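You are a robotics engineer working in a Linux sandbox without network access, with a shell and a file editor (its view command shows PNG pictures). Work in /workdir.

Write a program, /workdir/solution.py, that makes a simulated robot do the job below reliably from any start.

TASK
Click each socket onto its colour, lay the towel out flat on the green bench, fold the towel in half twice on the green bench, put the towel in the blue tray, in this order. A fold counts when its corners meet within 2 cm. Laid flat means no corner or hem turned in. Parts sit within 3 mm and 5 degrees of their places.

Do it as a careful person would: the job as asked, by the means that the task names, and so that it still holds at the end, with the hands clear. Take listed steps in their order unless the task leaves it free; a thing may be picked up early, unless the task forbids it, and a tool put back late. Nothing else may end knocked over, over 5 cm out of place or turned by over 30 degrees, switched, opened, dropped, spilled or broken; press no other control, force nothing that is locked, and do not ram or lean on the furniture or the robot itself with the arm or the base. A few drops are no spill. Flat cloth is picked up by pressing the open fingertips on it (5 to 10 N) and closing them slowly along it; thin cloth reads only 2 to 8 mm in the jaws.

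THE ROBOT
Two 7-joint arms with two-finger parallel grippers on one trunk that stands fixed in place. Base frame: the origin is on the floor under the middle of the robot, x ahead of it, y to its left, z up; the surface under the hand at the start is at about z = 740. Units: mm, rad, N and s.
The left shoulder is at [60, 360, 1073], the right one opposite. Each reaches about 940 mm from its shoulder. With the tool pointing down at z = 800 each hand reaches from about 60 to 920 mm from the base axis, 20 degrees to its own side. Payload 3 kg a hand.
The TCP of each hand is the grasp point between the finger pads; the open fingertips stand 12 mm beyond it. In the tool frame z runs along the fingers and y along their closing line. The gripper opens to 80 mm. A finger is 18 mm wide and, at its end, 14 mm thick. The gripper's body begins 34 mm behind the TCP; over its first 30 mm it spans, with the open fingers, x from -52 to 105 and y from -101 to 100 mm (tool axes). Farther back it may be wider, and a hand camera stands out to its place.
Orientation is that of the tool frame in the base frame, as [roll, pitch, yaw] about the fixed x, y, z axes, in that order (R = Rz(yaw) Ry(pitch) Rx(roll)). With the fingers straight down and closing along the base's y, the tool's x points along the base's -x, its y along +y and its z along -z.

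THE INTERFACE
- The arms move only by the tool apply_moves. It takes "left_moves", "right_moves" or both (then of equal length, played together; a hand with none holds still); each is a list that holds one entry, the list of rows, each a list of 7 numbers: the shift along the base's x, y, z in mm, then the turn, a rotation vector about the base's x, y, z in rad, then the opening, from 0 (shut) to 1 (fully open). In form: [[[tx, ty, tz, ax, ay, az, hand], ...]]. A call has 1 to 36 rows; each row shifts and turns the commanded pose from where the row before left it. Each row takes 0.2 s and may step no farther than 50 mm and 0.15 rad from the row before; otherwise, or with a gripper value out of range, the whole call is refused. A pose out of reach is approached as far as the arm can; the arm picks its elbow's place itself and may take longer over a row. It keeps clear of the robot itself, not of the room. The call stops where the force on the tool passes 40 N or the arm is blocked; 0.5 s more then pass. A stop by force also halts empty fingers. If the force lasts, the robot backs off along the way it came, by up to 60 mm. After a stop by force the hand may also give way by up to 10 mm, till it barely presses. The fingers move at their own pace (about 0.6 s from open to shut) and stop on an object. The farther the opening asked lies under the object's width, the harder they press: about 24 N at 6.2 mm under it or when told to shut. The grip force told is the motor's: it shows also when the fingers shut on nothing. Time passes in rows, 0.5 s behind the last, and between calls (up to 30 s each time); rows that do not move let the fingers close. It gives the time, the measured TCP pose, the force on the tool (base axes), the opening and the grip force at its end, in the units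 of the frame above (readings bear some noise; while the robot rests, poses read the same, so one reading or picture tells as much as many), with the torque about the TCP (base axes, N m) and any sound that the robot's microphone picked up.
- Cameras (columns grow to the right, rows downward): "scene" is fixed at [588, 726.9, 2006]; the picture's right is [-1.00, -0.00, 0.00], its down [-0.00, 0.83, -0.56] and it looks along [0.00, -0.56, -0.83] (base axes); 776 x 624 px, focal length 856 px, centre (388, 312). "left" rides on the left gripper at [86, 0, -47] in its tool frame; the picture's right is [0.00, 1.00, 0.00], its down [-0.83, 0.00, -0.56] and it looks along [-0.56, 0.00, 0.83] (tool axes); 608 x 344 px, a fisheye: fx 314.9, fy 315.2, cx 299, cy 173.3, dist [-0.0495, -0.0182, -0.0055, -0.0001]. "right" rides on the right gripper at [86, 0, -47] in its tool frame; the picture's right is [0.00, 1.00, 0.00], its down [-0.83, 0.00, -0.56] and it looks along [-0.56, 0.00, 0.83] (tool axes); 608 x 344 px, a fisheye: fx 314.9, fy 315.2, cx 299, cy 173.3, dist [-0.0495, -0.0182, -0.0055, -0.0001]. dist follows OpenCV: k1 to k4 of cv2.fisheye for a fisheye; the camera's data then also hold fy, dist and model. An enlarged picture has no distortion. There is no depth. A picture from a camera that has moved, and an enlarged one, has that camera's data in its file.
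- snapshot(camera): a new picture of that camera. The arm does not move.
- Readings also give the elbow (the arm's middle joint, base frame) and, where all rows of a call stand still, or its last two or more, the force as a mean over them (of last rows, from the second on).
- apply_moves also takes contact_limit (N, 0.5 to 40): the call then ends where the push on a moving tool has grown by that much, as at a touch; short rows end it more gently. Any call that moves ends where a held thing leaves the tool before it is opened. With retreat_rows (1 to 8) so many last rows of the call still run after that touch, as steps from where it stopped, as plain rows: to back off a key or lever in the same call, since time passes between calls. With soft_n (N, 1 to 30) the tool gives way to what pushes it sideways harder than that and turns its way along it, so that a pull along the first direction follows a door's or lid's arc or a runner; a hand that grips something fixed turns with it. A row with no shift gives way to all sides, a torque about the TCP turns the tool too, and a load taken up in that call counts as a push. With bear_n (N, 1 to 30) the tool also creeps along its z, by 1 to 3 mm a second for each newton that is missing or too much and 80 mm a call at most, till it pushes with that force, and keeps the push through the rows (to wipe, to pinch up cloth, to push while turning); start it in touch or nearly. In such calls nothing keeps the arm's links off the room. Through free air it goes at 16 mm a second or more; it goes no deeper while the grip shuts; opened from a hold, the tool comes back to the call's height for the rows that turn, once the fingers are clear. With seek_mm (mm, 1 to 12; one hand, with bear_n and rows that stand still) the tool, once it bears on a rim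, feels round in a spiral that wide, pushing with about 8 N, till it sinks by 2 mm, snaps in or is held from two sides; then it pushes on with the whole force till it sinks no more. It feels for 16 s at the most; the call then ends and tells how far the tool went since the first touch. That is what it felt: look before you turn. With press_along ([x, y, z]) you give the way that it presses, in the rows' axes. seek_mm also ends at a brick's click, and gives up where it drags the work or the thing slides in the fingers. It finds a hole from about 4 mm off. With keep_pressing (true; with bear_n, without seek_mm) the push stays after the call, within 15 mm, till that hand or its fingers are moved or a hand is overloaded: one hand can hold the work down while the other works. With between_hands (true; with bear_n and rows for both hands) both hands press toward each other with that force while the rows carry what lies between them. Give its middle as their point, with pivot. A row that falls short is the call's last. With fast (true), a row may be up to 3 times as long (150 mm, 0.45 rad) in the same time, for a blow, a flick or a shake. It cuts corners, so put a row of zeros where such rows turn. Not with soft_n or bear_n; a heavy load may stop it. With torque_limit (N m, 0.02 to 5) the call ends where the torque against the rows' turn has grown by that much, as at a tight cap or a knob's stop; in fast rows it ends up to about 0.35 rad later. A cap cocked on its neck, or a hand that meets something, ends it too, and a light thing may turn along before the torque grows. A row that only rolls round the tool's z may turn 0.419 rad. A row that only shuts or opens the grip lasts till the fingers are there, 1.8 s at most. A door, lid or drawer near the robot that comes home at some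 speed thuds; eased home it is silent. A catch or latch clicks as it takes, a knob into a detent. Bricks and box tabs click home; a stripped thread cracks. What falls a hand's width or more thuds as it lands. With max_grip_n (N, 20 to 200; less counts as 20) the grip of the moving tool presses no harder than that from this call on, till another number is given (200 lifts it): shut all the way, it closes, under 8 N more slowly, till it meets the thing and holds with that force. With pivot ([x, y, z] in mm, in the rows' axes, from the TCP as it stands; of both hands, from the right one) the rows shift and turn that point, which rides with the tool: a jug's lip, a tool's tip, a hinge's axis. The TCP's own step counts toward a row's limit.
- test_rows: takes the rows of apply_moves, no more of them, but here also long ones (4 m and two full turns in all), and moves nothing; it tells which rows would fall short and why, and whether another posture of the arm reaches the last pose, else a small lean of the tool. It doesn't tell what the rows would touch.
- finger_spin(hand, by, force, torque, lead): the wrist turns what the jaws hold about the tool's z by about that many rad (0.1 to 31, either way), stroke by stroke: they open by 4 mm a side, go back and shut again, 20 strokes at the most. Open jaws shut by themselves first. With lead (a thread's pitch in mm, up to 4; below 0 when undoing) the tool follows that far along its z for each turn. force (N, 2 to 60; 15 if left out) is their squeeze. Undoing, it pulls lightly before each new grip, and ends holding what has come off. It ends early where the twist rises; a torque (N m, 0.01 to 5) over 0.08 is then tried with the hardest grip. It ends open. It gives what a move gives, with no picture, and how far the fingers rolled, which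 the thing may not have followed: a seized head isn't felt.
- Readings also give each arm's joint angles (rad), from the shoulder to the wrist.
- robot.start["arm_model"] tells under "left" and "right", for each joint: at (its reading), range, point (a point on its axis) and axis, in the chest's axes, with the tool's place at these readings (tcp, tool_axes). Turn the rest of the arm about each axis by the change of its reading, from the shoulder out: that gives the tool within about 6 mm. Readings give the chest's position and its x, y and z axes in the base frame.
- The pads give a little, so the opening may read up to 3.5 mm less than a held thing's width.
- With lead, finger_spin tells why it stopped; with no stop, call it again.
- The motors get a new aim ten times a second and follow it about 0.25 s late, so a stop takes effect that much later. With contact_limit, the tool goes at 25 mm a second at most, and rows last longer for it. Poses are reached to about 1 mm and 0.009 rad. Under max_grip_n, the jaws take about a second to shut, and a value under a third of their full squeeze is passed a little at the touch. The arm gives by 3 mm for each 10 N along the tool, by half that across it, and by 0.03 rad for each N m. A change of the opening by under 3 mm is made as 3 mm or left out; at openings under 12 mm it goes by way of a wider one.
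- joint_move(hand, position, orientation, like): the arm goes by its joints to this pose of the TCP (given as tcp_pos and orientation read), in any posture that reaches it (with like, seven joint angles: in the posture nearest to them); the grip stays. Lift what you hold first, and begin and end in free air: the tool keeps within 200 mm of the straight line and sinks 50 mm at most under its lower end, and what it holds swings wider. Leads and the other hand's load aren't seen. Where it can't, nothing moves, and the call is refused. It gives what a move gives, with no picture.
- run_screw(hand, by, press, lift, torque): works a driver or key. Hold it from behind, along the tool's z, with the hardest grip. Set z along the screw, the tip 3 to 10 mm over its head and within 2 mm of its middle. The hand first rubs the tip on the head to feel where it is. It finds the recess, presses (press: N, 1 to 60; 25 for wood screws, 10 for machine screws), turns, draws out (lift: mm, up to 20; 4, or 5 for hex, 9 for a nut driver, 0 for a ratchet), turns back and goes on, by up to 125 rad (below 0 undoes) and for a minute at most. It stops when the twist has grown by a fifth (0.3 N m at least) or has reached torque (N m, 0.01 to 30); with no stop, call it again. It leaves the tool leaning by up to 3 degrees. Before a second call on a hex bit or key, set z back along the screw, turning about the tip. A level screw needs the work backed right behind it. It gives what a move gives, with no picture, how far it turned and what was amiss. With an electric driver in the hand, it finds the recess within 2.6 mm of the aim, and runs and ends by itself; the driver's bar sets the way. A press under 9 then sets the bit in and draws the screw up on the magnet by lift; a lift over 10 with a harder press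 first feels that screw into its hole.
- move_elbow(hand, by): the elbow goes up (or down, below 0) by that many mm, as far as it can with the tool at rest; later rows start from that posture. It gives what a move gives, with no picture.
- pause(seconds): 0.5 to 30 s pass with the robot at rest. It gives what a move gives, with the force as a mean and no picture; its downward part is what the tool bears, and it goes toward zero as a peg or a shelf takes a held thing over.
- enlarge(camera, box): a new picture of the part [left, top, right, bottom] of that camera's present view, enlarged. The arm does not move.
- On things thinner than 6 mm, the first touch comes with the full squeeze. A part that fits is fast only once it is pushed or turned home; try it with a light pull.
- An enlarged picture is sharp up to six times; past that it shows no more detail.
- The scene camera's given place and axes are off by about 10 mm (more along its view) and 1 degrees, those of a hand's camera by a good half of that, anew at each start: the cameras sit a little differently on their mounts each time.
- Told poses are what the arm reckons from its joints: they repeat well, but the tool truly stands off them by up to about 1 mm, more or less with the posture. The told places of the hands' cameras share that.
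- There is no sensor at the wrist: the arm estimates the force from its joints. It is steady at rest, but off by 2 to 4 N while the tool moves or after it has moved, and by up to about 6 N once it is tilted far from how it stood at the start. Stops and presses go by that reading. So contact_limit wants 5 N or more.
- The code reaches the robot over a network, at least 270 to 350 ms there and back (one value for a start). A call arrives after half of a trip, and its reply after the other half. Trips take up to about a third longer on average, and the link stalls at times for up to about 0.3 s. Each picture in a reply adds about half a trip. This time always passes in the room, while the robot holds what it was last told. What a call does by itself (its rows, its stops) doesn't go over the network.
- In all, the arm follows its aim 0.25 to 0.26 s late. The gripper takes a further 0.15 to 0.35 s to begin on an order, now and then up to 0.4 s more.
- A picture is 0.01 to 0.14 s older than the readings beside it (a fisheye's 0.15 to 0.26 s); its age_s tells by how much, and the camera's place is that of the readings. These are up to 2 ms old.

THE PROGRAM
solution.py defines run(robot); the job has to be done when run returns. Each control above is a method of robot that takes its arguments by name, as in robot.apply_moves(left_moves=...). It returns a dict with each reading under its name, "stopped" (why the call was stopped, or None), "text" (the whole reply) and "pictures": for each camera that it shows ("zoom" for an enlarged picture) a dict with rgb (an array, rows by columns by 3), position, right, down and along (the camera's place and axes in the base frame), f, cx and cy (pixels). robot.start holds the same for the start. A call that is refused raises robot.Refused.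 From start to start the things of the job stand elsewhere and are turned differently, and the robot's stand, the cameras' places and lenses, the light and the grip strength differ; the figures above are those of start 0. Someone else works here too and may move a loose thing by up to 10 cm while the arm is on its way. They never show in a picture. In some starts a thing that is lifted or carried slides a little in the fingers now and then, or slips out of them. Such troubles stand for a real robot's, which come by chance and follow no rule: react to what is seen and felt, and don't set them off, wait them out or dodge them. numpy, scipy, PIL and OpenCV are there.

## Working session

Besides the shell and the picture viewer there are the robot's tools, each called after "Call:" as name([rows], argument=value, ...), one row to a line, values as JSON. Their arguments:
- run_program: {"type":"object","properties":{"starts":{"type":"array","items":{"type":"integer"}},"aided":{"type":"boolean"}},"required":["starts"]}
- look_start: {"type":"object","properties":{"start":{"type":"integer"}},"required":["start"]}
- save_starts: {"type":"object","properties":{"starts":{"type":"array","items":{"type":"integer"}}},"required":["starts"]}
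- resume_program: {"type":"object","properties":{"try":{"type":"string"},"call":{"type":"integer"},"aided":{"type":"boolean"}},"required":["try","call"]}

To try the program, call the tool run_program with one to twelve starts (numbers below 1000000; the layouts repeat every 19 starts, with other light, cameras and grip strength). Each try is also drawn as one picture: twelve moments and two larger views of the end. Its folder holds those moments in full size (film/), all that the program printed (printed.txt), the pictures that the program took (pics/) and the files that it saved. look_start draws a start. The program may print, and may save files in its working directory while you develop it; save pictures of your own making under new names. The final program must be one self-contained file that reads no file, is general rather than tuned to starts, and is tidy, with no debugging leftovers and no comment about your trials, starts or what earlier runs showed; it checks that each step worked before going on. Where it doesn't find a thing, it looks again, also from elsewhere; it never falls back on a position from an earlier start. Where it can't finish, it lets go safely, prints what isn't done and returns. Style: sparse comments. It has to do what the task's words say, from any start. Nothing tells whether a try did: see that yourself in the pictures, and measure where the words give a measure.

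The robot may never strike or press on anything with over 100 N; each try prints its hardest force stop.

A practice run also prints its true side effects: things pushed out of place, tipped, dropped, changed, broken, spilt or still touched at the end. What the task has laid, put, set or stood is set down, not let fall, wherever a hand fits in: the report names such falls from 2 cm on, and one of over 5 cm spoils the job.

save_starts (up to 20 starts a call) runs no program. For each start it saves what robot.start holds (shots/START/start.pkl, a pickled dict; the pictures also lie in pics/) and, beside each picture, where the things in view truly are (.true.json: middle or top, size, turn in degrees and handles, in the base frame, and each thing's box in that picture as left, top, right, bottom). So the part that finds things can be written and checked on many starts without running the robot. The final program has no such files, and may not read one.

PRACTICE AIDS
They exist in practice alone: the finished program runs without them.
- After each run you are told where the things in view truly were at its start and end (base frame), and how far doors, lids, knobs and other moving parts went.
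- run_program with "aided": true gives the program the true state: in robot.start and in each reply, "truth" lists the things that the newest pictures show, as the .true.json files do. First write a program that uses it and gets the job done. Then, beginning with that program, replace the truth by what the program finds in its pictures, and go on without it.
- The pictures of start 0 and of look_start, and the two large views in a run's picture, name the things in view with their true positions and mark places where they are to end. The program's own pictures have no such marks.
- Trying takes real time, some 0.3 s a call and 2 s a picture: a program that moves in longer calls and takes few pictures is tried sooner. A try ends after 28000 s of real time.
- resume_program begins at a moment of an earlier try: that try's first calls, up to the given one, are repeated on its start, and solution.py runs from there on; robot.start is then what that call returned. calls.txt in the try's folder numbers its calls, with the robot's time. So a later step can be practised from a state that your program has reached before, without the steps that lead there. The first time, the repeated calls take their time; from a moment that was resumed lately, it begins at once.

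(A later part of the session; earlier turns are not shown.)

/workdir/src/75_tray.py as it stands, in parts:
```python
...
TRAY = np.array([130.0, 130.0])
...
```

View /workdir/dev/v.png

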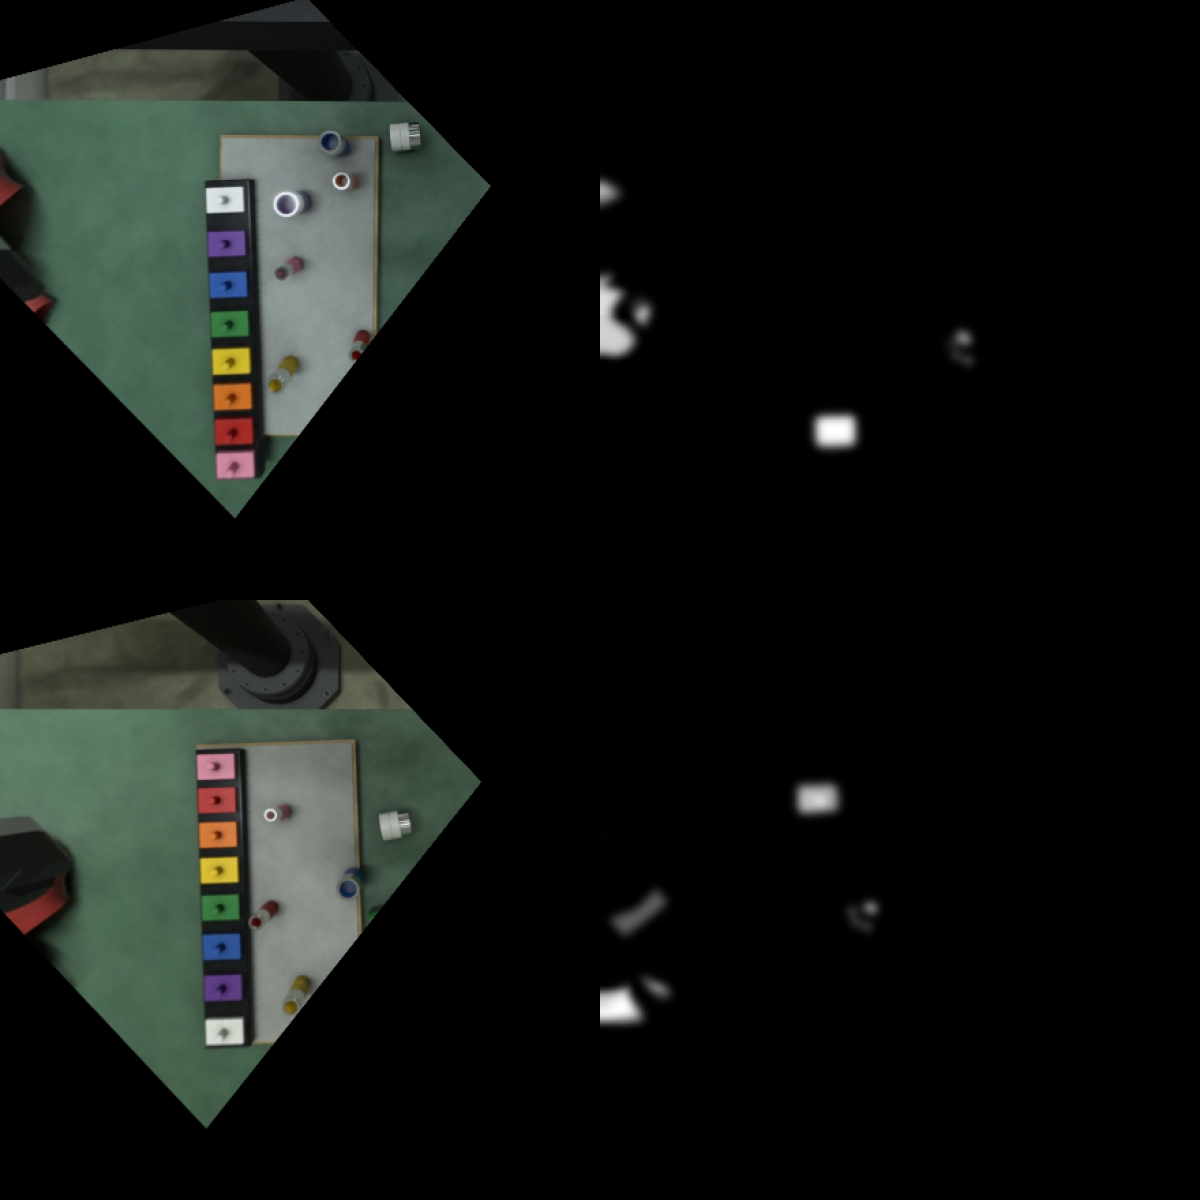

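```bash
cd /workdir; cat > dev/tb.sh <<'E'
#!/bin/bash
cd /workdir; for d in runs/$1; do [ -f $d/log.txt ] || continue; echo "== $d"; awk '/^SOCKETS|^bench/{f=1} f' $d/log.txt | grep -E '^(##|pinched|STATE|TROUBLE|taut|MOVED|hangs|spine|IN TRAY|Trace|[A-Z][A-Z]+ )|blocked' | sed -E 's/\.[0-9]+([],])/\1/g; s/, /,/g' | cut -c1-${2:-150}; done
E
chmod +x dev/tb.sh; dev/tb.sh 047_start380 140; dev/tb.sh 047_start388 140;  dev/tb.sh 047_start387 140
```

```text
== runs/047_start380
SOCKETS FAILED sockets not clicked on: red,white
STATE 0.40 open 0.41 z [1,6,1,6] d [115,223,284,200,173,312] [263,253,334,173] [77,36,21,12] [52,19,20,60] [0,37,2,5]
## spread 1 (([492,-110] 0.31 1:49) ([457,-433] 0.67 3:6))
pinched (3.40 2.40)
taut 399.50 (3.10 2.40)
STATE 0.67 open 0.66 z [1,10,1,1] d [261,340,370,305,128,519] [362,368,379,378] [11,18,14,212] [2,8,150,150] [30,18,0,0]
## spread 1 (([678,76] 0.71 1:4) ([720,-437] 0.80 3:2))
pinched (2.40 2.70)
taut 400.60 (2.00 2.70)
STATE 0.49 open 0.50 z [1,21,1,1] d [333,356,333,307,34,461] [355,350,356,349] [20,2,9,245] [1,3,173,173] [12,1,3,0]
## spread -1 (([458,-190] 0.92 2:3) ([740,-382] 0.05 3:46))
pinched (0.00 2.00)
pinched (2.40)
taut 279.92 (2.40 2.00)
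STATE 0.92 open 0.90 z [1,1,3,2] d [372,301,331,302,476,450] [375,337,373,337] [3,5,20,2] [1,1,4,1] [4,0,16,4]
## spread -1 (([409,13] 1.00 1:2) ([384,-356] 1.00 0:3))
pinched (8.50 2.40)
taut 228.11 (8.80 2.40)
STATE 1.00 open 0.98 z [11,12,1,3] d [360,371,373,370,520,522] [374,378,374,359] [1,5,7,2] [1,5,3,2] [17,5,3,14]
## spread -1 (([385,-16] 1.00 2:2) ([397,-386] 1.00 3:3))
pinched (2.40 2.00)
taut 219.41 (2.40 2.00)
STATE 1.02 open 0.99 z [1,1,3,21] d [375,375,358,371,528,518] [376,373,373,376] [3,4,10,4] [1,4,1,1] [4,1,26,4]
## spread -1 (([390,4] 1.00 1:3) ([376,-366] 1.00 0:5))
pinched (2.70 2.40)
taut 225.60 (2.70 2.40)
STATE 1.02 open 0.99 z [1,8,1,1] d [364,375,373,374,528,523] [378,380,372,368] [3,5,7,0] [1,2,1,1] [11,3,2,4]
## fold 1
pinched (2.40 2.40)
STATE 0.52 open 0.52 z [3,10,3,1] d [370,7,370,5,370,370] [187,381,189,371] [2,4,3,1] [0,1,0,1] [14,5,0,5]
## fold 2
pinched (5.40 3.70)
hangs (5.10 3.70) v226_fold_again open 0.06 z [-45,-43,-49,-45] d [49,14,35,8,36,48]
STATE 0.26 open 0.27 z [1,17,6,1] d [18,11,5,9,10,16] [191,187,188,182] [5,2,4,3] [0,0,2,1] [19,7,10,21]
## tow
spine 12.20
IN TRAY 0.26 open 0.26 z [5,20,10,6] d [17,13,4,7,9,16] [192,184,182,194] [8,4,1,2] [1,0,2,0] -20.62
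== runs/047_start388
SOCKETS done 357.60
STATE 0.24 open 0.25 z [1,11,1,1] d [103,108,236,136,129,239] [222,186,208,129] [19,36,7,3] [24,8,10,24] [68,2,0,13]
## spread 1 (([589,16] 0.11 1:51) ([411,-157] 0.89 3:3))
pinched (2.60 2.70)
taut 399.61 (2.40 2.70)
STATE 0.67 open 0.67 z [1,31,1,1] d [219,366,371,285,189,459] [363,373,359,354] [39,6,15,189] [23,2,133,134] [22,0,0,0]
## spread 1 (([709,88] 0.18 1:10) ([729,-363] 0.85 3:1))
pinched (2.90 2.60)
taut 377.21 (3.10 2.60)
STATE 0.63 open 0.63 z [1,1,1,5] d [217,367,363,310,169,465] [363,367,357,349] [35,6,7,197] [18,2,139,140] [0,0,14,0]
## spread -1 (([437,-133] 0.93 2:2) ([737,-333] 0.46 3:2))
pinched (2.60 2.00)
taut 269.90 (2.60 2.00)
STATE 1.01 open 0.98 z [1,1,1,29] d [369,373,341,362,523,497] [376,372,369,375] [9,4,20,3] [2,1,3,1] [1,0,27,5]
## sweep right [723,-330] 20.23
STATE 1.02 open 1.00 z [1,1,1,13] d [370,374,369,372,523,527] [377,373,374,376] [9,3,1,2] [1,1,3,1] [0,0,13,2]
## fold 1
pinched (2.60 2.60)
STATE 0.51 open 0.51 z [1,1,2,12] d [371,6,373,11,373,370] [187,381,184,375] [3,6,3,4] [0,3,0,1] [1,20,19,15]
## fold 2
pinched (6.50 2.00)
pinched (3.20)
pinched (3.60)
hangs (6.10 3.40) v098_fold_again open 0.07 z [-44,-42,-36,-39] d [20,11,47,30,27,38]
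STATE 0.27 open 0.28 z [3,5,7,1] d [21,3,29,8,23,27] [215,194,181,185] [6,15,3,4] [1,1,2,0] [1,2,5,27]
TROUBLE the second fold is not neat
STATE 0.27 open 0.28 z [3,5,7,1] d [21,3,29,8,23,27] [215,194,181,185] [6,15,3,5] [1,2,2,0] [1,1,4,26]
## by one right [528,-255] 0.64 2:248
pinched (2.40)
STATE 0.24 open 0.24 z [6,12,16,1] d [10,81,54,132,81,134] [205,176,230,131] [20,4,25,15] [1,5,10,13] [4,60,15,5]
## spread 1 (([475,-116] 0.57 0:3) ([498,-356] 0.14 3:112))
pinched (1.50 1.90)
taut 352.10 (1.40 1.90)
STATE 0.72 open 0.71 z [2,18,1,25] d [257,214,190,342,276,393] [358,378,216,358] [38,8,40,3] [4,9,12,27] [0,0,6,20]
## spread -1 (([706,34] 0.67 1:55) ([413,-66] 0.92 0:2))
pinched (13.10 0.00)
pinched (2.60)
taut 255.40 (12.20 2.60)
STATE 0.96 open 0.94 z [1,1,1,1] d [314,373,375,376,518,497] [386,382,332,358] [10,9,5,9] [4,2,2,5] [0,0,1,12]
## spread -1 (([405,70] 1.00 2:2) ([381,-302] 1.00 3:3))
pinched (3.10 2.60)
taut 222.90 (2.70 2.60)
STATE 1.00 open 0.98 z [4,1,4,24] d [376,372,352,365,520,515] [377,373,363,375] [3,2,12,3] [0,1,2,1] [0,0,24,6]
## sweep right [747,-318] 12.11
STATE 1.01 open 0.99 z [4,1,4,19] d [376,372,357,369,520,522] [376,374,365,374] [3,2,7,2] [1,1,2,1] [0,0,17,7]
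## fold 1
pinched (2.60 2.60)
STATE 0.52 open 0.52 z [1,1,3,23] d [374,2,363,24,372,365] [188,380,189,375] [2,5,4,6] [0,2,1,1] [2,1,14,17]
## fold 2
pinched (6.00 4.10)
hangs (4.90 4.10) v135_fold_again open 0.06 z [-48,-50,-42,-33] d [15,20,57,28,34,42]
STATE 0.25 open 0.27 z [3,5,10,1] d [4,6,14,11,7,15] [191,185,187,183] [5,3,5,3] [1,0,0,1] [7,4,20,29]
## tow
spine 13.90
IN TRAY 0.26 open 0.27 z [8,9,12,5] d [2,11,8,7,9,8] [190,187,180,192] [7,4,2,3] [1,1,3,1] -23.55
== runs/047_start387
SOCKETS done 390.20
STATE 0.20 open 0.21 z [1,2,1,3] d [118,83,211,121,109,239] [208,140,225,129] [21,26,4,29] [9,1,9,8] [47,30,0,12]
## spread 1 (([630,-2] 0.28 1:6) ([450,-158] 0.90 3:2))
pinched (3.00 2.70)
taut 209.51 (3.00 2.70)
STATE 0.44 open 0.45 z [1,3,1,1] d [66,265,365,295,208,261] [178,362,269,372] [79,35,5,53] [62,18,98,46] [0,0,1,2]
## spread -1 (([667,-25] 0.33 1:51) ([411,-191] 0.94 2:0))
pinched (2.50 3.00)
taut 219.31 (2.40 2.50)
STATE 0.96 open 0.95 z [1,2,2,3] d [315,254,373,369,522,378] [385,375,343,374] [13,3,3,58] [1,1,45,37] [1,2,8,0]
## spread -1 (([438,91] 1.00 0:1) ([397,-276] 1.00 3:0))
pinched (1.90 2.40)
taut 223.70 (1.90 2.40)
STATE 1.01 open 0.99 z [1,1,5,1] d [375,373,373,359,526,521] [377,374,369,371] [6,2,3,5] [1,0,1,2] [1,0,2,1]
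## fold 1
pinched (2.50 2.50)
STATE 0.50 open 0.51 z [2,1,1,6] d [3,370,9,361,368,363] [183,380,185,372] [4,4,5,0] [0,0,1,0] [3,24,15,6]
## fold 2
pinched (2.20 4.00)
pinched (2.20)
pinched (3.40)
hangs (2.70 3.90) v102_fold_again open 0.08 z [1,-28,-41,-14] d [34,19,43,44,52,43]
STATE 0.27 open 0.28 z [1,4,1,1] d [32,13,36,9,45,24] [200,185,184,205] [26,8,7,4] [0,0,1,1] [2,31,22,38]
TROUBLE the second fold is not neat
STATE 0.27 open 0.28 z [1,4,1,1] d [32,13,36,9,45,24] [200,185,185,204] [26,8,7,4] [0,0,1,1] [2,31,22,38]
## by one right [600,-13] 0.43 2:0
pinched (3.60)
STATE 0.31 open 0.33 z [1,1,1,1] d [25,278,84,353,268,363] [354,95,330,148] [5,2,3,0] [15,2,29,0] [6,2,52,10]
## spread -1 (([616,-57] 0.49 3:1) ([374,-310] 0.83 0:2))
pinched (2.90 0.00)
pinched (6.50)
taut 267.50 (2.70 6.10)
STATE 0.41 open 0.43 z [30,21,7,3] d [16,319,71,364,310,371] [376,154,380,144] [10,3,7,3] [1,1,1,1] [23,24,18,2]
## spread -1 (([670,37] 0.21 2:84) ([614,-330] 0.25 0:130))
pinched (3.40 4.00)
taut 282.90 (3.40 2.90)
STATE 0.56 open 0.56 z [1,1,2,1] d [57,376,31,374,367,387] [379,207,367,203] [5,6,10,1] [5,7,4,0] [2,0,15,5]
## by one left [600,34] 0.83 3:0
pinched (2.50)
STATE 0.35 open 0.37 z [2,1,3,16] d [120,29,306,216,92,335] [206,338,125,333] [2,17,68,2] [1,33,53,15] [4,0,0,33]
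## by one right [474,-233] 0.92 1:1
pinched (0.00)
pinched (3.80)
STATE 0.35 open 0.36 z [22,1,17,1] d [302,30,316,68,278,341] [322,150,363,142] [24,20,43,18] [8,27,26,15] [23,11,0,8]
## drag right [523,-292] [80,0]
STATE 0.36 open 0.38 z [16,1,18,1] d [293,33,301,57,267,328] [334,171,366,151] [49,0,40,43] [33,27,30,31] [4,57,0,0]
## by one right [492,-400] 0.59 1:1
pinched (3.40)
STATE 0.44 open 0.45 z [6,1,11,12] d [367,58,281,109,310,337] [335,156,322,221] [31,4,19,10] [8,20,6,12] [33,16,4,3]
## drag right [518,-344] [80,0]
STATE 0.47 open 0.48 z [1,1,12,12] d [353,44,285,117,315,315] [321,193,317,233] [27,19,22,12] [7,11,8,15] [32,24,4,0]
## spread -1 (([526,-69] 0.08 3:64) ([426,-390] 0.19 1:97))
pinched (3.40 7.00)
taut 254.71 (3.10 4.60)
STATE 0.43 open 0.42 z [1,1,1,15] d [372,23,354,130,360,372] [201,370,130,351] [8,8,24,0] [4,11,2,7] [44,0,1,43]
## by one right [598,-9] 0.92 0:0
pinched (2.70)
STATE 0.35 open 0.38 z [29,3,1,8] d [263,140,90,306,348,178] [413,112,394,149] [15,38,47,10] [25,35,27,5] [15,8,0,34]
## spread -1 (([485,-148] 0.17 1:12) ([411,-384] 0.43 0:8))
pinched (5.00 3.10)
taut 196.80 (2.50 3.10)
STATE 0.71 open 0.72 z [15,5,1,16] d [246,313,259,311,478,307] [367,301,311,305] [73,6,11,0] [49,5,13,45] [0,1,20,43]
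## spread -1 (([419,9] 0.92 2:1) ([478,-284] 0.32 3:43))
pinched (2.40 1.60)
taut 275.90 (2.40 1.60)
STATE 0.99 open 0.97 z [7,2,10,1] d [373,371,347,366,521,508] [376,381,372,346] [5,4,8,1] [2,1,6,1] [7,0,2,32]
## spread -1 (([404,17] 1.00 1:1) ([413,-354] 1.00 0:1))
pinched (1.90 2.70)
taut 226.02 (1.90 2.70)
STATE 1.01 open 0.99 z [1,2,1,1] d [362,371,377,369,521,524] [379,374,365,377] [4,4,5,5] [1,2,2,2] [3,5,6,8]
## fold 1
pinched (2.50 2.50)
STATE 0.51 open 0.51 z [4,5,5,5] d [363,3,374,8,366,371] [189,377,185,375] [4,5,3,3] [0,2,0,1] [9,8,23,3]
## fold 2
pinched (4.50 4.00)
hangs (4.30 3.90) v171_fold_again open 0.06 z [-40,-41,-48,-49] d [25,8,27,11,26,29]
STATE 0.25 open 0.27 z [1,9,9,1] d [15,3,8,14,18,8] [190,180,189,182] [5,3,3,4] [0,0,1,0] [12,9,21,27]
## tow
spine 3.00
spine 3.60
IN TRAY 0.25 open 0.27 z [5,10,13,5] d [17,11,18,10,10,27] [187,175,189,195] [2,2,2,15] [0,4,1,1] -28.00
```

```bash
cd /workdir; for s in 381 382 383 384 385 390 393 396 398; do echo == $s; dev/tb.sh 047_start$s 135 > /tmp/a; grep -c '^## spread' /tmp/a; grep -c '^## by one' /tmp/a;  grep -A14 '^## fold 1' /tmp/a | awk '/^## fold 1/{f=1} /^## (spread|by one|drag)/{f=0} f' | grep -v '^--' | cut -c1-125 | awk '{ if ($0 ~ /^pinched/) printf "%s ", $0; else print }' | head -40; done | head -230
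```

```text
== 381
48
4
## fold 1
pinched (2.60 2.60) STATE 0.51 open 0.51 z [1,14,22,1] d [360,16,362,10,371,351] [186,381,189,371] [8,3,6,3] [1,0,0,1] [26,3,12,4]
## fold 2
pinched (2.60 3.80) pinched (4.60) hangs (4.30 3.80) v165_fold_again open 0.07 z [-47,-39,-35,-22] d [33,26,28,31,27,48]
STATE 0.26 open 0.27 z [1,15,3,1] d [17,26,21,34,15,42] [187,186,188,199] [16,8,3,6] [1,1,0,1] [4,42,26,13]
TROUBLE the second fold is not neat
STATE 0.26 open 0.27 z [1,15,3,1] d [17,26,21,34,15,42] [188,186,187,198] [16,8,3,6] [1,0,0,1] [4,42,26,13]
## fold 1
pinched (2.90 2.40) STATE 0.51 open 0.51 z [3,2,7,2] d [6,360,5,366,366,361] [188,382,187,368] [3,4,4,2] [0,0,0,1] [5,7,2,11]
## fold 2
pinched (2.40 4.10) pinched (12.20) hangs (4.10 4.10) v214_fold_again open 0.07 z [-51,-33,-20,-48] d [20,26,46,22,45,30]
STATE 0.26 open 0.27 z [2,1,6,1] d [18,23,44,6,42,21] [189,183,190,198] [24,4,0,11] [0,0,0,1] [2,41,30,8]
TROUBLE the second fold is not neat
STATE 0.26 open 0.27 z [2,1,6,1] d [18,23,44,6,42,21] [189,184,190,199] [24,4,1,11] [0,0,0,1] [2,41,31,7]
## fold 1
pinched (2.60 0.00) pinched (3.40) STATE 0.52 open 0.53 z [1,15,2,1] d [45,367,19,375,393,348] [178,378,198,393] [4,1,5,25] [1,2,1,5] [2,24,7,7]
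TROUBLE the first fold is not neat
STATE 0.53 open 0.53 z [1,15,2,1] d [45,367,19,375,393,348] [178,379,198,393] [4,1,5,25] [1,2,1,5] [2,24,7,6]
## fold 1
pinched (2.40 2.40) STATE 0.51 open 0.51 z [8,1,1,5] d [363,11,367,8,369,361] [188,380,184,370] [4,8,6,6] [0,3,0,1] [11,22,20,5]
## fold 2
TROUBLE a hand did not get through: out of reach
== 382
17
4
## fold 1
pinched (2.50 2.50) STATE 0.51 open 0.52 z [3,1,1,10] d [5,368,9,371,370,369] [189,378,188,370] [2,3,2,2] [0,1,0,1] [3,10,3,17]
## fold 2
pinched (2.20 3.60) pinched (3.20) pinched (4.00) hangs (3.20 3.60) v113_fold_again open 0.08 z [-6,-48,-48,-27] d [58,13,32,45,59,41]
STATE 0.28 open 0.29 z [1,3,1,1] d [57,4,33,20,53,37] [208,188,186,214] [35,6,10,3] [23,0,1,1] [0,38,21,11]
TROUBLE the second fold is not neat
STATE 0.28 open 0.29 z [1,3,1,1] d [57,4,33,20,53,37] [208,188,187,214] [36,6,10,3] [24,0,1,1] [0,37,21,11]
## fold 1
pinched (2.50 2.90) STATE 0.50 open 0.51 z [2,1,1,2] d [365,6,369,5,364,370] [187,378,182,368] [3,9,2,2] [0,2,0,1] [9,24,16,6]
## fold 2
TROUBLE a hand did not get through: out of reach
STATE 0.50 open 0.51 z [2,1,1,2] d [365,6,369,5,364,370] [187,378,181,368] [3,8,2,2] [0,2,0,1] [8,24,17,6]
## fold 1
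pinched (2.50 2.50) STATE 0.51 open 0.52 z [4,1,1,6] d [3,374,5,370,371,373] [186,378,188,373] [1,14,2,3] [0,6,0,1] [9,29,2,9]
TROUBLE the first fold is not neat
STATE 0.51 open 0.52 z [4,1,1,6] d [3,374,5,370,371,373] [186,377,188,373] [2,13,2,3] [0,6,1,1] [10,30,2,9]
## fold 1
pinched (2.50 2.50) STATE 0.50 open 0.51 z [10,4,1,9] d [14,368,13,374,377,365] [182,376,181,375] [5,2,3,6] [0,0,0,1] [9,27,29,12]
## fold 2
TROUBLE a hand did not get through: out of reach
STATE 0.50 open 0.51 z [10,4,1,9] d [14,368,13,374,377,365] [182,376,180,376] [5,2,2,6] [0,0,0,1] [9,26,29,11]
## fold 1
pinched (2.50 2.50) STATE 0.51 open 0.52 z [1,11,2,1] d [10,361,8,373,365,369] [188,376,187,373] [3,3,1,4] [0,0,0,2] [8,7,2,9]
## fold 2
pinched (4.70 3.60) hangs (4.70 3.60) v240_fold_again open 0.06 z [-47,-32,-39,-49] d [30,51,20,8,26,38]
STATE 0.25 open 0.27 z [3,14,1,1] d [13,13,10,2,11,15] [189,183,188,181] [3,4,3,6] [0,0,1,0] [8,9,15,25]
## tow
spine 2.20
spine 2.20
TROUBLE the fingers did not get all layers
== 383
43
5
## fold 1
pinched (2.50 2.50) STATE 0.51 open 0.52 z [1,1,5,3] d [371,4,370,6,370,371] [187,379,189,372] [2,2,7,2] [0,3,0,2] [7,2,23,2]
TROUBLE the towel lies where it cannot be folded
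STATE 0.51 open 0.52 z [1,1,5,3] d [371,4,370,6,370,371] [188,379,188,371] [2,3,7,2] [0,3,0,1] [7,2,22,2]
## fold 1
pinched (2.50 2.50) STATE 0.50 open 0.51 z [1,13,4,1] d [366,11,371,7,373,365] [182,379,182,370] [2,4,5,3] [0,2,0,0] [7,29,23,8]
TROUBLE the towel lies where it cannot be folded
STATE 0.50 open 0.51 z [1,13,4,1] d [366,11,371,7,373,365] [181,380,182,371] [2,3,5,3] [0,2,0,1] [6,29,23,7]
## fold 1
pinched (2.50 2.50) STATE 0.50 open 0.51 z [6,3,1,1] d [361,8,368,6,368,361] [188,378,184,368] [3,5,1,5] [0,2,0,2] [13,8,16,9]
TROUBLE the towel lies where it cannot be folded
STATE 0.50 open 0.51 z [6,3,1,1] d [361,8,368,6,368,361] [188,378,184,368] [3,5,1,4] [0,2,0,2] [13,8,16,9]
## fold 1
pinched (2.50 2.50) STATE 0.50 open 0.52 z [1,7,5,1] d [367,7,372,6,372,366] [184,378,183,372] [4,3,4,1] [0,2,0,1] [19,24,27,6]
TROUBLE the towel lies where it cannot be folded
STATE 0.50 open 0.52 z [1,7,5,1] d [367,7,372,6,372,366] [184,378,184,372] [5,3,4,1] [0,2,0,1] [19,24,27,6]
## fold 1
pinched (2.50 2.50) STATE 0.50 open 0.51 z [4,4,1,3] d [356,11,368,4,367,358] [190,377,180,370] [3,5,2,2] [0,2,0,3] [12,7,26,9]
TROUBLE the towel lies where it cannot be folded
== 384
28
4
## fold 1
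pinched (2.40 2.40) STATE 0.50 open 0.51 z [2,1,1,2] d [1,371,7,365,371,365] [186,377,185,371] [4,4,5,1] [1,2,0,0] [3,16,19,4]
## fold 2
pinched (2.40 4.50) pinched (4.20) hangs (4.20 4.50) v118_fold_again open 0.07 z [-21,-47,-48,-26] d [36,5,27,26,38,29]
STATE 0.26 open 0.27 z [1,1,1,1] d [30,5,30,4,25,35] [189,178,186,201] [22,9,1,4] [0,0,0,0] [1,32,30,30]
TROUBLE the second fold is not neat
STATE 0.26 open 0.27 z [1,1,1,1] d [30,5,30,4,25,35] [190,178,187,201] [22,8,1,5] [0,0,0,0] [1,32,30,29]
## fold 1
pinched (2.40 2.40) STATE 0.51 open 0.52 z [1,1,2,4] d [369,2,368,5,371,365] [189,379,184,370] [3,8,2,5] [0,2,0,4] [6,16,18,7]
## fold 2
pinched (2.40 6.60) pinched (2.80) pinched (3.10) TROUBLE the fingers missed the towel
STATE 0.38 open 0.40 z [1,1,2,7] d [252,18,217,19,234,235] [183,328,197,259] [1,20,37,3] [0,25,27,15] [6,22,14,3]
## fold 1
pinched (2.40 2.40) STATE 0.51 open 0.51 z [2,3,5,1] d [359,12,368,3,370,357] [188,380,185,371] [1,4,7,4] [0,3,0,2] [6,1,18,7]
## fold 2
pinched (2.40 4.50) pinched (5.90) hangs (2.40 4.50) v207_fold_again open 0.10 z [-36,-27,-91,-88] d [46,128,28,125,138,124]
STATE 0.28 open 0.30 z [2,7,1,4] d [24,150,7,139,134,154] [235,236,178,173] [2,59,0,7] [26,31,0,2] [3,0,34,13]
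TROUBLE the second fold is not neat
STATE 0.28 open 0.30 z [2,7,1,4] d [24,150,7,139,134,154] [235,237,178,172] [2,60,1,7] [27,31,0,3] [4,0,35,13]
## fold 1
pinched (2.40 2.10) STATE 0.48 open 0.50 z [1,5,2,1] d [11,363,5,371,369,365] [185,377,170,368] [4,7,4,2] [1,3,0,2] [9,24,26,10]
TROUBLE the first fold is not neat
STATE 0.48 open 0.50 z [1,5,2,1] d [11,363,5,371,369,365] [185,376,171,368] [4,7,4,2] [1,3,0,2] [10,25,26,11]
## fold 1
pinched (2.40 2.40) STATE 0.50 open 0.52 z [1,1,14,6] d [369,13,362,8,367,364] [188,376,184,368] [3,4,0,5] [0,1,1,2] [9,3,14,16]
## fold 2
pinched (2.40 7.00) pinched (3.10) pinched (2.80) TROUBLE the fingers missed the towel
== 385
26
5
## fold 1
pinched (2.50 2.50) STATE 0.52 open 0.52 z [2,7,1,1] d [367,7,372,4,368,371] [189,380,188,373] [1,4,1,5] [0,1,1,1] [10,2,2,3]
## fold 2
pinched (4.30 4.00) hangs (4.30 4.00) v102_fold_again open 0.05 z [-43,-40,-48,-47] d [42,18,18,9,26,34]
STATE 0.25 open 0.27 z [1,8,2,1] d [12,8,2,11,13,8] [191,186,188,180] [4,3,5,2] [0,0,1,0] [10,7,20,27]
## tow
spine 2.20
spine 2.20
TROUBLE the fingers did not get all layers
STATE 0.26 open 0.26 z [1,6,2,1] d [23,36,1,13,13,35] [193,180,183,199] [7,4,3,3] [0,0,6,0] [4,10,7,27]
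## fold 1
pinched (2.50 3.20) STATE 0.51 open 0.52 z [8,2,1,7] d [365,3,369,5,364,370] [188,379,185,374] [2,3,0,4] [0,2,1,2] [3,5,2,10]
## fold 2
pinched (4.00 2.50) pinched (8.30) hangs (3.60 4.00) v157_fold_again open 0.08 z [-40,-40,-44,-41] d [58,36,26,5,24,58]
STATE 0.24 open 0.25 z [1,3,2,2] d [16,3,7,11,14,7] [196,171,175,185] [5,6,14,4] [0,3,2,0] [4,7,71,29]
TROUBLE the second fold is not neat
STATE 0.24 open 0.25 z [1,3,2,2] d [16,3,7,11,14,7] [197,173,175,185] [5,6,14,4] [0,3,2,0] [4,6,72,28]
## fold 1
pinched (2.50 2.50) STATE 0.52 open 0.52 z [4,2,2,1] d [366,8,373,4,374,365] [189,378,187,375] [1,4,4,5] [0,2,0,1] [5,1,14,2]
## fold 2
pinched (2.50 4.00) pinched (2.50) pinched (2.90) TROUBLE the fingers missed the towel
STATE 0.39 open 0.40 z [3,2,4,1] d [225,12,271,39,237,258] [172,315,196,272] [6,5,19,0] [1,11,0,18] [2,12,0,3]
## fold 1
pinched (3.20 2.50) STATE 0.52 open 0.52 z [9,3,3,1] d [366,8,372,8,375,364] [190,378,187,375] [4,3,6,2] [0,1,0,1] [8,2,15,5]
## fold 2
pinched (2.20 4.00) pinched (4.30) hangs (4.00 4.00) v238_fold_again open 0.06 z [-22,-21,-26,-34] d [44,5,20,42,44,23]
STATE 0.26 open 0.27 z [11,2,1,1] d [14,10,24,25,10,33] [188,182,189,195] [19,2,2,6] [0,0,0,0] [5,27,26,31]
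TROUBLE the second fold is not neat
STATE 0.26 open 0.27 z [11,2,1,1] d [14,10,24,25,10,33] [188,182,189,194] [18,2,3,6] [1,0,0,0] [5,28,27,30]
## fold 1
pinched (2.50 2.50) STATE 0.50 open 0.51 z [1,8,2,1] d [10,366,3,372,373,365] [187,376,184,373] [3,9,2,3] [1,3,1,2] [9,24,19,4]
## fold 2
pinched (2.50 4.00) pinched (4.30) hangs (4.30 4.00) v283_fold_again open 0.07 z [-42,-23,-22,-45] d [34,44,36,11,28,38]
STATE 0.26 open 0.27 z [1,8,1,1] d [21,15,38,9,34,26] [189,181,188,195] [19,6,2,7] [0,0,1,0] [5,38,27,32]
TROUBLE the second fold is not neat
== 390
32
8
## fold 1
pinched (2.30 2.30) STATE 0.51 open 0.52 z [1,16,8,1] d [16,363,8,371,369,366] [188,378,188,372] [3,2,2,3] [0,1,0,3] [11,6,9,11]
## fold 2
pinched (2.30 3.70) pinched (3.70) hangs (3.50 3.70) v195_fold_again open 0.08 z [-47,-24,-22,-46] d [32,46,38,9,45,36]
STATE 0.26 open 0.27 z [3,21,2,1] d [29,26,39,3,41,29] [189,183,190,197] [27,5,2,2] [0,0,0,1] [13,49,27,7]
TROUBLE the second fold is not neat
STATE 0.26 open 0.27 z [3,21,2,1] d [29,26,39,3,41,29] [189,183,190,196] [27,6,1,2] [0,0,0,1] [12,43,26,8]
## fold 1
pinched (2.30 2.50) STATE 0.49 open 0.51 z [4,3,1,5] d [355,16,371,8,371,355] [183,379,180,371] [2,8,2,2] [0,2,0,1] [4,20,26,8]
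## fold 2
TROUBLE a hand did not get through: out of reach
STATE 0.49 open 0.51 z [4,3,1,5] d [355,16,371,8,371,355] [183,379,179,372] [2,8,2,2] [0,1,0,2] [3,20,28,9]
## fold 1
pinched (2.30 2.50) STATE 0.49 open 0.51 z [11,5,1,1] d [7,369,7,361,365,365] [180,378,182,369] [3,3,4,4] [0,1,0,1] [15,21,22,5]
## fold 2
pinched (4.10 3.90) hangs (4.10 3.90) v336_fold_again open 0.07 z [-42,-46,-48,-39] d [9,26,11,33,27,34]
STATE 0.24 open 0.26 z [14,8,4,5] d [8,6,13,15,10,17] [190,180,184,178] [7,5,3,1] [0,0,0,0] [17,18,29,29]
## tow
spine 3.50
IN TRAY 0.25 open 0.26 z [23,29,13,14] d [23,19,5,17,20,21] [184,183,176,194] [4,4,7,4] [1,4,3,1] -20.43
== 393
11
4
## fold 1
pinched (2.40 2.40) STATE 0.52 open 0.52 z [2,2,1,1] d [366,5,370,5,364,372] [188,380,189,374] [2,5,3,3] [0,0,0,2] [5,2,1,2]
## fold 2
pinched (4.10 3.50) hangs (3.80 3.50) v197_fold_again open 0.05 z [-44,-39,-46,-48] d [52,26,27,4,27,52]
STATE 0.25 open 0.26 z [1,5,4,3] d [7,6,3,7,6,5] [189,182,187,182] [2,5,4,6] [0,0,1,0] [8,7,22,30]
## tow
spine 2.20
spine 2.20
TROUBLE the fingers did not get all layers
STATE 0.26 open 0.27 z [1,6,4,3] d [22,27,4,7,6,29] [190,186,185,188] [3,3,1,4] [0,0,4,1] [5,6,4,28]
## fold 1
pinched (2.40 2.40) STATE 0.50 open 0.52 z [10,2,1,2] d [10,368,6,366,372,362] [181,379,185,372] [2,5,5,6] [0,2,0,2] [17,19,20,1]
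## fold 2
pinched (2.20 5.10) pinched (2.20) pinched (2.70) TROUBLE the fingers missed the towel
STATE 0.39 open 0.40 z [9,1,1,2] d [9,268,7,265,272,261] [181,309,186,280] [3,11,0,4] [1,7,0,17] [13,7,3,1]
## fold 1
pinched (2.40 2.40) STATE 0.50 open 0.51 z [1,10,1,1] d [367,11,372,7,370,369] [183,379,183,373] [2,6,5,6] [0,2,0,2] [4,27,23,16]
## fold 2
pinched (4.10 1.90) pinched (3.20) pinched (4.90) hangs (4.10 4.60) v284_fold_again open 0.07 z [-33,-33,-43,-42] d [44,18,8,27,31,21]
STATE 0.26 open 0.27 z [6,2,3,3] d [17,9,8,6,10,17] [196,191,184,182] [6,8,5,1] [2,0,2,0] [4,12,5,31]
## tow
spine 4.10
IN TRAY 0.25 open 0.26 z [10,7,7,8] d [14,5,8,22,18,13] [183,180,186,188] [4,2,9,4] [2,6,1,2] -26.00
== 396
20
5
## fold 1
pinched (2.50 2.50) STATE 0.51 open 0.52 z [3,2,1,3] d [3,370,4,363,367,366] [187,379,188,370] [2,4,3,2] [0,1,0,2] [5,4,1,2]
## fold 2
pinched (2.20 4.20) pinched (2.80) pinched (3.10) TROUBLE the fingers missed the towel
STATE 0.40 open 0.41 z [1,1,1,3] d [19,281,15,248,263,266] [176,326,192,284] [2,14,21,0] [1,9,0,11] [1,25,9,2]
## fold 1
pinched (2.50 2.50) STATE 0.51 open 0.52 z [2,1,3,18] d [374,3,362,19,373,364] [186,379,189,374] [0,3,4,5] [0,1,0,1] [7,1,2,16]
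## fold 2
pinched (2.20 4.20) pinched (2.20) pinched (4.80) hangs (3.40 4.20) v158_fold_again open 0.07 z [-32,-30,-24,-5] d [10,10,40,33,19,38]
STATE 0.26 open 0.28 z [1,1,3,1] d [3,3,41,40,2,43] [198,180,186,196] [21,6,5,0] [0,0,1,2] [5,47,25,15]
TROUBLE the second fold is not neat
STATE 0.26 open 0.28 z [1,1,3,1] d [3,3,41,40,2,43] [199,181,187,196] [21,6,5,0] [0,0,1,2] [4,46,23,14]
## fold 1
pinched (2.50 2.50) STATE 0.50 open 0.51 z [3,1,1,1] d [4,374,9,367,374,367] [186,379,183,374] [0,11,4,7] [1,6,0,1] [10,20,28,4]
## fold 2
pinched (2.50 3.90) pinched (3.90) hangs (3.60 3.90) v223_fold_again open 0.07 z [-22,-27,-48,-20] d [9,41,34,42,50,37]
STATE 0.25 open 0.27 z [8,6,1,8] d [4,20,39,21,25,22] [187,177,189,192] [12,3,3,5] [0,0,0,1] [10,34,23,22]
## tow
spine 3.60
IN TRAY 0.26 open 0.26 z [14,13,7,12] d [4,36,11,40,40,37] [186,180,191,193] [0,7,7,8] [0,2,3,0] 0.11
TROUBLE the towel does not lie neatly in the tray
STATE 0.15 open 0.26 z [14,13,7,12] d [4,36,11,40,40,37] [184,107,197,107] [2,0,1,0] [0,0,0,3] [30,36,1,7]
## fold 1
pinched (2.20 2.50) STATE 0.49 open 0.51 z [1,1,3,1] d [367,26,372,12,383,356] [179,378,177,381] [14,1,3,2] [1,1,0,1] [4,11,28,6]
TROUBLE the first fold is not neat
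STATE 0.49 open 0.51 z [1,1,3,1] d [367,26,372,12,383,356] [180,378,177,381] [14,1,2,3] [1,1,1,1] [3,11,28,6]
## fold 1
pinched (2.50 2.50) STATE 0.49 open 0.51 z [12,1,1,16] d [360,12,352,22,369,344] [185,379,175,372] [6,9,2,4] [0,3,1,6] [4,28,27,33]
## fold 2
pinched (2.20 4.20) pinched (2.80) pinched (2.50) TROUBLE the fingers missed the towel
```

```bash
cd /workdir; ls -lt dev/*.py | head -40; ls runs | sed 's/_start.*//' | uniq -c | tr '\n' ' '
```

```text
-rw-r--r-- 1 agent agent   444 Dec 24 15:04 dev/red.py
-rw-r--r-- 1 agent agent  1056 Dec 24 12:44 dev/t.py
-rw-r--r-- 1 agent agent   329 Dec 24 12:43 dev/x20.py
-rw-r--r-- 1 agent agent   311 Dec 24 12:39 dev/show.py
-rw-r--r-- 1 agent agent  1731 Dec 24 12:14 dev/state.py
-rw-r--r-- 1 agent agent  2712 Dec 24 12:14 dev/mock.py
-rw-r--r-- 1 agent agent   102 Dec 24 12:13 dev/x18.py
-rw-r--r-- 1 agent agent  1348 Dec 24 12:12 dev/curl.py
-rw-r--r-- 1 agent agent  1274 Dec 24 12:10 dev/lays.py
-rw-r--r-- 1 agent agent  1559 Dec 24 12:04 dev/corn.py
-rw-r--r-- 1 agent agent   572 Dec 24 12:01 dev/q.py
-rw-r--r-- 1 agent agent   586 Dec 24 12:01 dev/sv.py
-rw-r--r-- 1 agent agent  6981 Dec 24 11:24 dev/x17.py
-rw-r--r-- 1 agent agent   542 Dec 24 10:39 dev/x11.py
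-rw-r--r-- 1 agent agent  1270 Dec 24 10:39 dev/dry.py
-rw-r--r-- 1 agent agent  2614 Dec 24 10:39 dev/hooks.py
-rw-r--r-- 1 agent agent   760 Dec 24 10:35 dev/x16.py
-rw-r--r-- 1 agent agent   888 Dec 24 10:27 dev/x15.py
-rw-r--r-- 1 agent agent   676 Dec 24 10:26 dev/mix.py
-rw-r--r-- 1 agent agent  1673 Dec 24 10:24 dev/x14.py
-rw-r--r-- 1 agent agent  1151 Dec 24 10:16 dev/x13.py
-rw-r--r-- 1 agent agent  1522 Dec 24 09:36 dev/x12.py
-rw-r--r-- 1 agent agent   348 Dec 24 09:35 dev/pics.py
-rw-r--r-- 1 agent agent  1865 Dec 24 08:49 dev/layouts.py
-rw-r--r-- 1 agent agent  2917 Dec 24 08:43 dev/ld.py
-rw-r--r-- 1 agent agent   727 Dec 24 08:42 dev/xt.py
-rw-r--r-- 1 agent agent  9114 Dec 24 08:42 dev/old_80.py
-rw-r--r-- 1 agent agent 13611 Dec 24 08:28 dev/xp.py
-rw-r--r-- 1 agent agent   255 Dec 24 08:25 dev/x9.py
-rw-r--r-- 1 agent agent  1728 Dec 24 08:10 dev/x10.py
-rw-r--r-- 1 agent agent   284 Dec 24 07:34 dev/x7.py
-rw-r--r-- 1 agent agent  1842 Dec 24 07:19 dev/x8.py
-rw-r--r-- 1 agent agent  1950 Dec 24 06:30 dev/x6.py
-rw-r--r-- 1 agent agent   894 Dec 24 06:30 dev/xr.py
-rw-r--r-- 1 agent agent   788 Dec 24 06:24 dev/tab.py
-rw-r--r-- 1 agent agent  1890 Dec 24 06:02 dev/x4.py
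-rw-r--r-- 1 agent agent  1285 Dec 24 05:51 dev/x5.py
-rw-r--r-- 1 agent agent   630 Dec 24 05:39 dev/xc.py
-rw-r--r-- 1 agent agent    88 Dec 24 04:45 dev/x3.py
-rw-r--r-- 1 agent agent   396 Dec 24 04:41 dev/x2.py
      1 002       1 003       4 004       3 005       3 006       6 007       4 008       1 009       4 010       5 011       6 012       1 013       1 014       1 015       7 016       1 017       1 018       1 019       1 020       1 021       1 022       1 023       1 024       1 025       1 026       1 027       1 028       1 029       1 030       1 031       1 032       3 033       6 034       1 035       1 036       6 037       1 038       1 039       1 040       1 041      12 042      12 044       1 045       1 046      12 047 
```

```bash
cd /workdir; cat dev/x12.py dev/x13.py dev/x14.py dev/x15.py dev/x16.py dev/x11.py dev/x18.py dev/res.sh dev/state.py | cut -c1-220
```

```text
def peek(job,hand,xy,out,name):
    arms=job.arms; yaw=min((wrist_angle(hand,xy,heading(out)+f) for f in (1.57,-1.57)),key=lambda w:w[1])[0]
    p,axes=arms.viewpoint(hand,at(xy,745),yaw,-0.3,150); arms.move({hand:[(at(arms.tcp(hand),max(arms.tcp(hand)[2],800)),),(p,axes,80)]})
    arms.look(hand,at(xy,745),45); arms.look('scene',at(job.middle,745),300); note('PEEK',name,truth(job))
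def iron(job,hand,corner,out,force,lift,end=6):
    arms=job.arms; other='right' if hand=='left' else 'left'
    st={hand:next(p for p in (job.pressing(hand,corner-55*out,heading(out)+f,50) for f in (0,3.14)) if p),
        other:next(p for p in (job.pressing(other,corner-300*out,f,50) for f in (0,0.5,-0.5)) if p)}
    job.hover(st,0); job.touch(st,0)
    arms.grip([other],[0]*3,bear_n=12,keep_pressing=True)
    arms.grip([hand],[0]*2,bear_n=3); p=arms.tcp(hand)
    if lift:
        arms.move({hand:(p+lift*UP,)}); arms.move({hand:(at(corner-end*out,p[2]+lift),)},step=5)
    else: arms.play({hand:[[*(55-end)/10*out,0,0,0,0,0]]*10},bear_n=3)
    arms.look(hand,at(corner,745),45)
    arms.grip([hand],[0]*12,bear_n=force)
    arms.look(hand,at(corner,745),45)
    job.withdraw(HANDS); arms.park(other)
def run(robot):
    arms,job=restore(robot); T=job.survey(); k=T.gaps.argmax(); c=T.corners[k]; out=unit(c-T.middle); hand='left' if c[1]>T.middle[1] else 'right'
    iron(job,hand,c,out,8,3,14); peek(job,hand,c,out,'a')
    iron(job,hand,c,out,25,0,10); peek(job,hand,c,out,'b')
    arms.wait(10); peek(job,hand,c,out,'later')
def peek(job,hand,xy,out,name):
    arms=job.arms; yaw=min((wrist_angle(hand,xy,heading(out)+f) for f in (1.57,-1.57)),key=lambda w:w[1])[0]
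    p,axes=arms.viewpoint(hand,at(xy,745),yaw,-0.1,190); arms.move({hand:[(at(arms.tcp(hand),max(arms.tcp(hand)[2],800)),),(p,axes,80)]})
    arms.look(hand,at(xy,745),70); arms.look('scene',at(job.middle,745),300); note('PEEK',name,truth(job))
def stroke(job,hand,xy,shift,force=5,opening=0):
    arms=job.arms
    st={hand:next(p for p in (job.pressing(hand,xy,heading(shift)+f,10) for f in (0,np.pi)) if p)}
    job.hover(st,opening); job.touch(st,opening); n=int(np.ceil(norm(shift)/8))
    arms.play({hand:[[0]*6+[opening/80]]*2+[[*shift/n,0,0,0,0,opening/80]]*n},bear_n=force); job.withdraw(st)
def run(robot):
    arms,job=restore(robot); T=job.survey(); k=T.gaps.argmax(); c=T.corners[k]; out=unit(T.normals[k]+T.normals[k-1]); hand='left'; g=T.gaps[k]
    arms.park('right'); peek(job,hand,c-40*out,out,'before')
    stroke(job,hand,c-(g+10)*out,-(2*g+5)*out); peek(job,hand,c-60*out,out,'rolled')
    stroke(job,hand,c-(2*g+25)*out,(2*g+15)*out); peek(job,hand,c-40*out,out,'drawn')
    job.survey()
def over_edge(job,stations,sweep=40):
    self=job; arms=job.arms
    self.hover(stations[0], PINCH)
    self.pinch(stations[0], PINCH, tries=2)
    self.carry({hand: (p + 30 * UP, axes) for hand, (p, axes) in stations[0].items()}, *stations[1:], step=40)
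    axes = {hand: pose[1] for hand, pose in stations[-1].items()}
    taut = self.follow(self.abreast(self.middle[0], 400, HANG, axes), step=4, contact_limit=5)
    span = norm(arms.tcp("left") - arms.tcp("right")) - (12 if taut else 0)
    note("taut", span, [arms.width(hand) for hand in HANDS])
    x0=self.near_edge-35
    self.carry(self.abreast(x0,span,HANG,axes),self.abreast(x0,span,HANG-100,axes)); shot(job,'hang')
    P=np.linspace([x0,HANG-100],[self.middle[0]+165-sweep/4,TOUCH+13],7)
    self.carry(*(self.abreast(x,span,z,axes) for x,z in P[1:5])); shot(job,'mid')
    self.carry(*(self.abreast(x,span,z,axes) for x,z in P[5:])); shot(job,'laid')
    arms.grip(HANDS,[30]); shot(job,'open')
    if sweep:
        arms.move({h:(arms.tcp(h)+[sweep,0,-6],) for h in HANDS},step=10); self.withdraw(HANDS)
    else: self.release(HANDS,np.array([1.,0]))
def shot(job,name):
    job.arms.look('scene',at(job.middle-[60,0],800),330); note('PEEK',name,truth(job))
def corner_tips(T,side):
    ks=sorted((side,(side+1)%4),key=lambda k:-T.corners[k][1])
    return {h:Tip(T.outline,int(np.linalg.norm(T.outline-T.corners[k],axis=1).argmin()),1) for h,k in zip(HANDS,ks)}
def run(robot):
    arms,job=restore(robot); T=job.survey()
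    st,lay=job.plan_spread(T,corner_tips(T,T.facing([-1,0]))); over_edge(job,st)
    T=job.survey()
    if T.gaps.max()>12:
        job.sweep(T,int(T.gaps.argmax())); T=job.survey()
def peek(job,hand,xy,out,name):
    arms=job.arms; yaw=min((wrist_angle(hand,xy,heading(out)+f) for f in (1.57,-1.57)),key=lambda w:w[1])[0]
    p,axes=arms.viewpoint(hand,at(xy,745),yaw,-0.1,170); arms.move({hand:[(at(arms.tcp(hand),max(arms.tcp(hand)[2],800)),),(p,axes,80)]})
    arms.look(hand,at(xy,745),55); arms.look('scene',at(job.middle,745),300); note('PEEK',name,truth(job))
def run(robot):
    arms,job=restore(robot); T=job.survey(); k=int(T.gaps.argmax()); c=T.corners[k]; out=unit(T.normals[k]+T.normals[k-1]); hand='left'
    peek(job,hand,c-25*out,out,'before')
    job.sweep(T,k); arms.park('right'); peek(job,hand,c-25*out,out,'swept')
    w=job.withdraw
    def slow(hands): arms.wait(30); w(hands)
    job.withdraw=slow
    job.sweep(T,k); arms.park('right'); peek(job,hand,c-25*out,out,'held')
    arms.wait(20); peek(job,hand,c-25*out,out,'later')
    job.survey()
def run(robot):
    arms=Arms(robot)
    for my in (-240,-100):
      for yl,yr in ((-1.57,1.57),(1.57,-1.57),(-1.57,-1.57)):
        Y={'left':yl,'right':yr}
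        st=lambda x,z:ease({h:(np.array([x,my+SIDE[h]*140,z]),tool(Y[h])) for h in HANDS})
        arms.move({h:[st(540,HANG)[h]+(0,)] for h in HANDS})
        for h in HANDS: arms.straighten(h)
        for x,z in ((330,HANG),(260,HANG),(230,HANG),(230,HANG-100),(300,HANG-140)):
            s=st(x,z); stop=arms.move({h:[s[h]] for h in HANDS},step=30)
            note('AT',my,yl,yr,x,z,[(norm(arms.tcp(h)-s[h][0]),norm(rotvec(arms.pose(h)[1]@s[h][1].T)),norm(lean_and_yaw(h,*s[h])[:3])) for h in HANDS],arms_apart(s),stop)
            if z==HANG-100: arms.look('scene',np.array([300,my,1000.]),450)
def run(robot):
    arms=Arms(robot); sj=SocketJob(arms); sj.find_rail(); sj.calibrate()
    job=TowelJob(arms,sj.rail,sj.board)
    job.make_room()
    for n in range(2):
        try:
            job.put_in_tray(job.fold_again(job.fold_once(job.lay_flat(n>0)))); break
        except Trouble as e:
            note('TROUBLE',e); print(e); job.let_go()
            if 'lie flat' in str(e) or 'not found' in str(e): break
    job.return_tray(); arms.park(*HANDS); arms.look('scene',at(job.tray.place.middle,BENCH),250); note('END',truth(job))
def run(robot):
    arms,job=restore(robot)
    P=job.fold_again(job.survey())
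    job.put_in_tray(P)
#!/bin/bash
# res.sh exp.py run:call ...
cd /workdir; e=$1; shift; (cat dev/xt.py; python3 dev/state.py "$@"; cat dev/$e) > dev/t.py; dev/build.sh dev/t.py
# state.py run:call ... -> prints a restore() for resumed experiments
import sys,re,glob,pickle,numpy as np
sys.path.insert(0,'/workdir/dev'); from layouts import things
S=[]
for arg in sys.argv[1:]:
    run,call=arg.split(':'); call=int(call); s=int(run.split('start')[1]); d=things(s%19)
    m={}
    for f in sorted(glob.glob(f'/workdir/runs/{run}/v*_views_round.pkl'))[:4]:
        x=pickle.load(open(f,'rb')); m[x['camera']]=x['mount'].tolist()
    log=open(f'/workdir/runs/{run}/log.txt').read()
    b=[float(x) for x in re.search(r'^bench (\S+) (\S+)',log,re.M).groups()]
    k=re.search(r'^  #%d '%(call+1),log,re.M); head=log[:k.start()] if k else log
    tr=re.findall(r'^tray (\S+) (\S+)',head,re.M); t=float(re.findall(r' t=(\d+)',head)[-1])
    r=d['socket rail']; bd=d['socket board']
    S.append(dict(t=t,m=m,rail=(r['centre'][:2],r['yaw']),board=(bd['centre'][:2],bd['yaw']),b=b,tr=[(eval(a),float(c)) for a,c in (tr[0],tr[-1])],name=arg))
print(f'''
STATES={S}
def restore(robot):
    S=min(STATES,key=lambda S:abs(S['t']-robot.start['clock'])); note('RESUMED',S['name'],robot.start['clock'])
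    robot.start=dict(robot.start); robot.start['pictures']={{c:robot._r.snapshot(camera=c)['pictures'][c] for c in ('scene',)+HANDS}}
    arms=Arms(robot); arms.mounts.update({{k:np.array(v) for k,v in S['m'].items()}})
    job=TowelJob(arms,Rail(np.array(S['rail'][0]+[766.]),rot([0,0,np.radians(S['rail'][1]+90)])),Rectangle(S['board'][0],np.radians(S['board'][1]+90),(170,90)))
    job.near_edge,job.left_limit=S['b']; job.variant=STATES.index(S); (a,u),(b,v)=S['tr']
    job.tray.place=Rectangle(b,np.radians(v),TRAY); job.tray.moved=job.tray.place.middle-a; job.tray.turned=np.radians(v-u)
    return arms,job
''')
```

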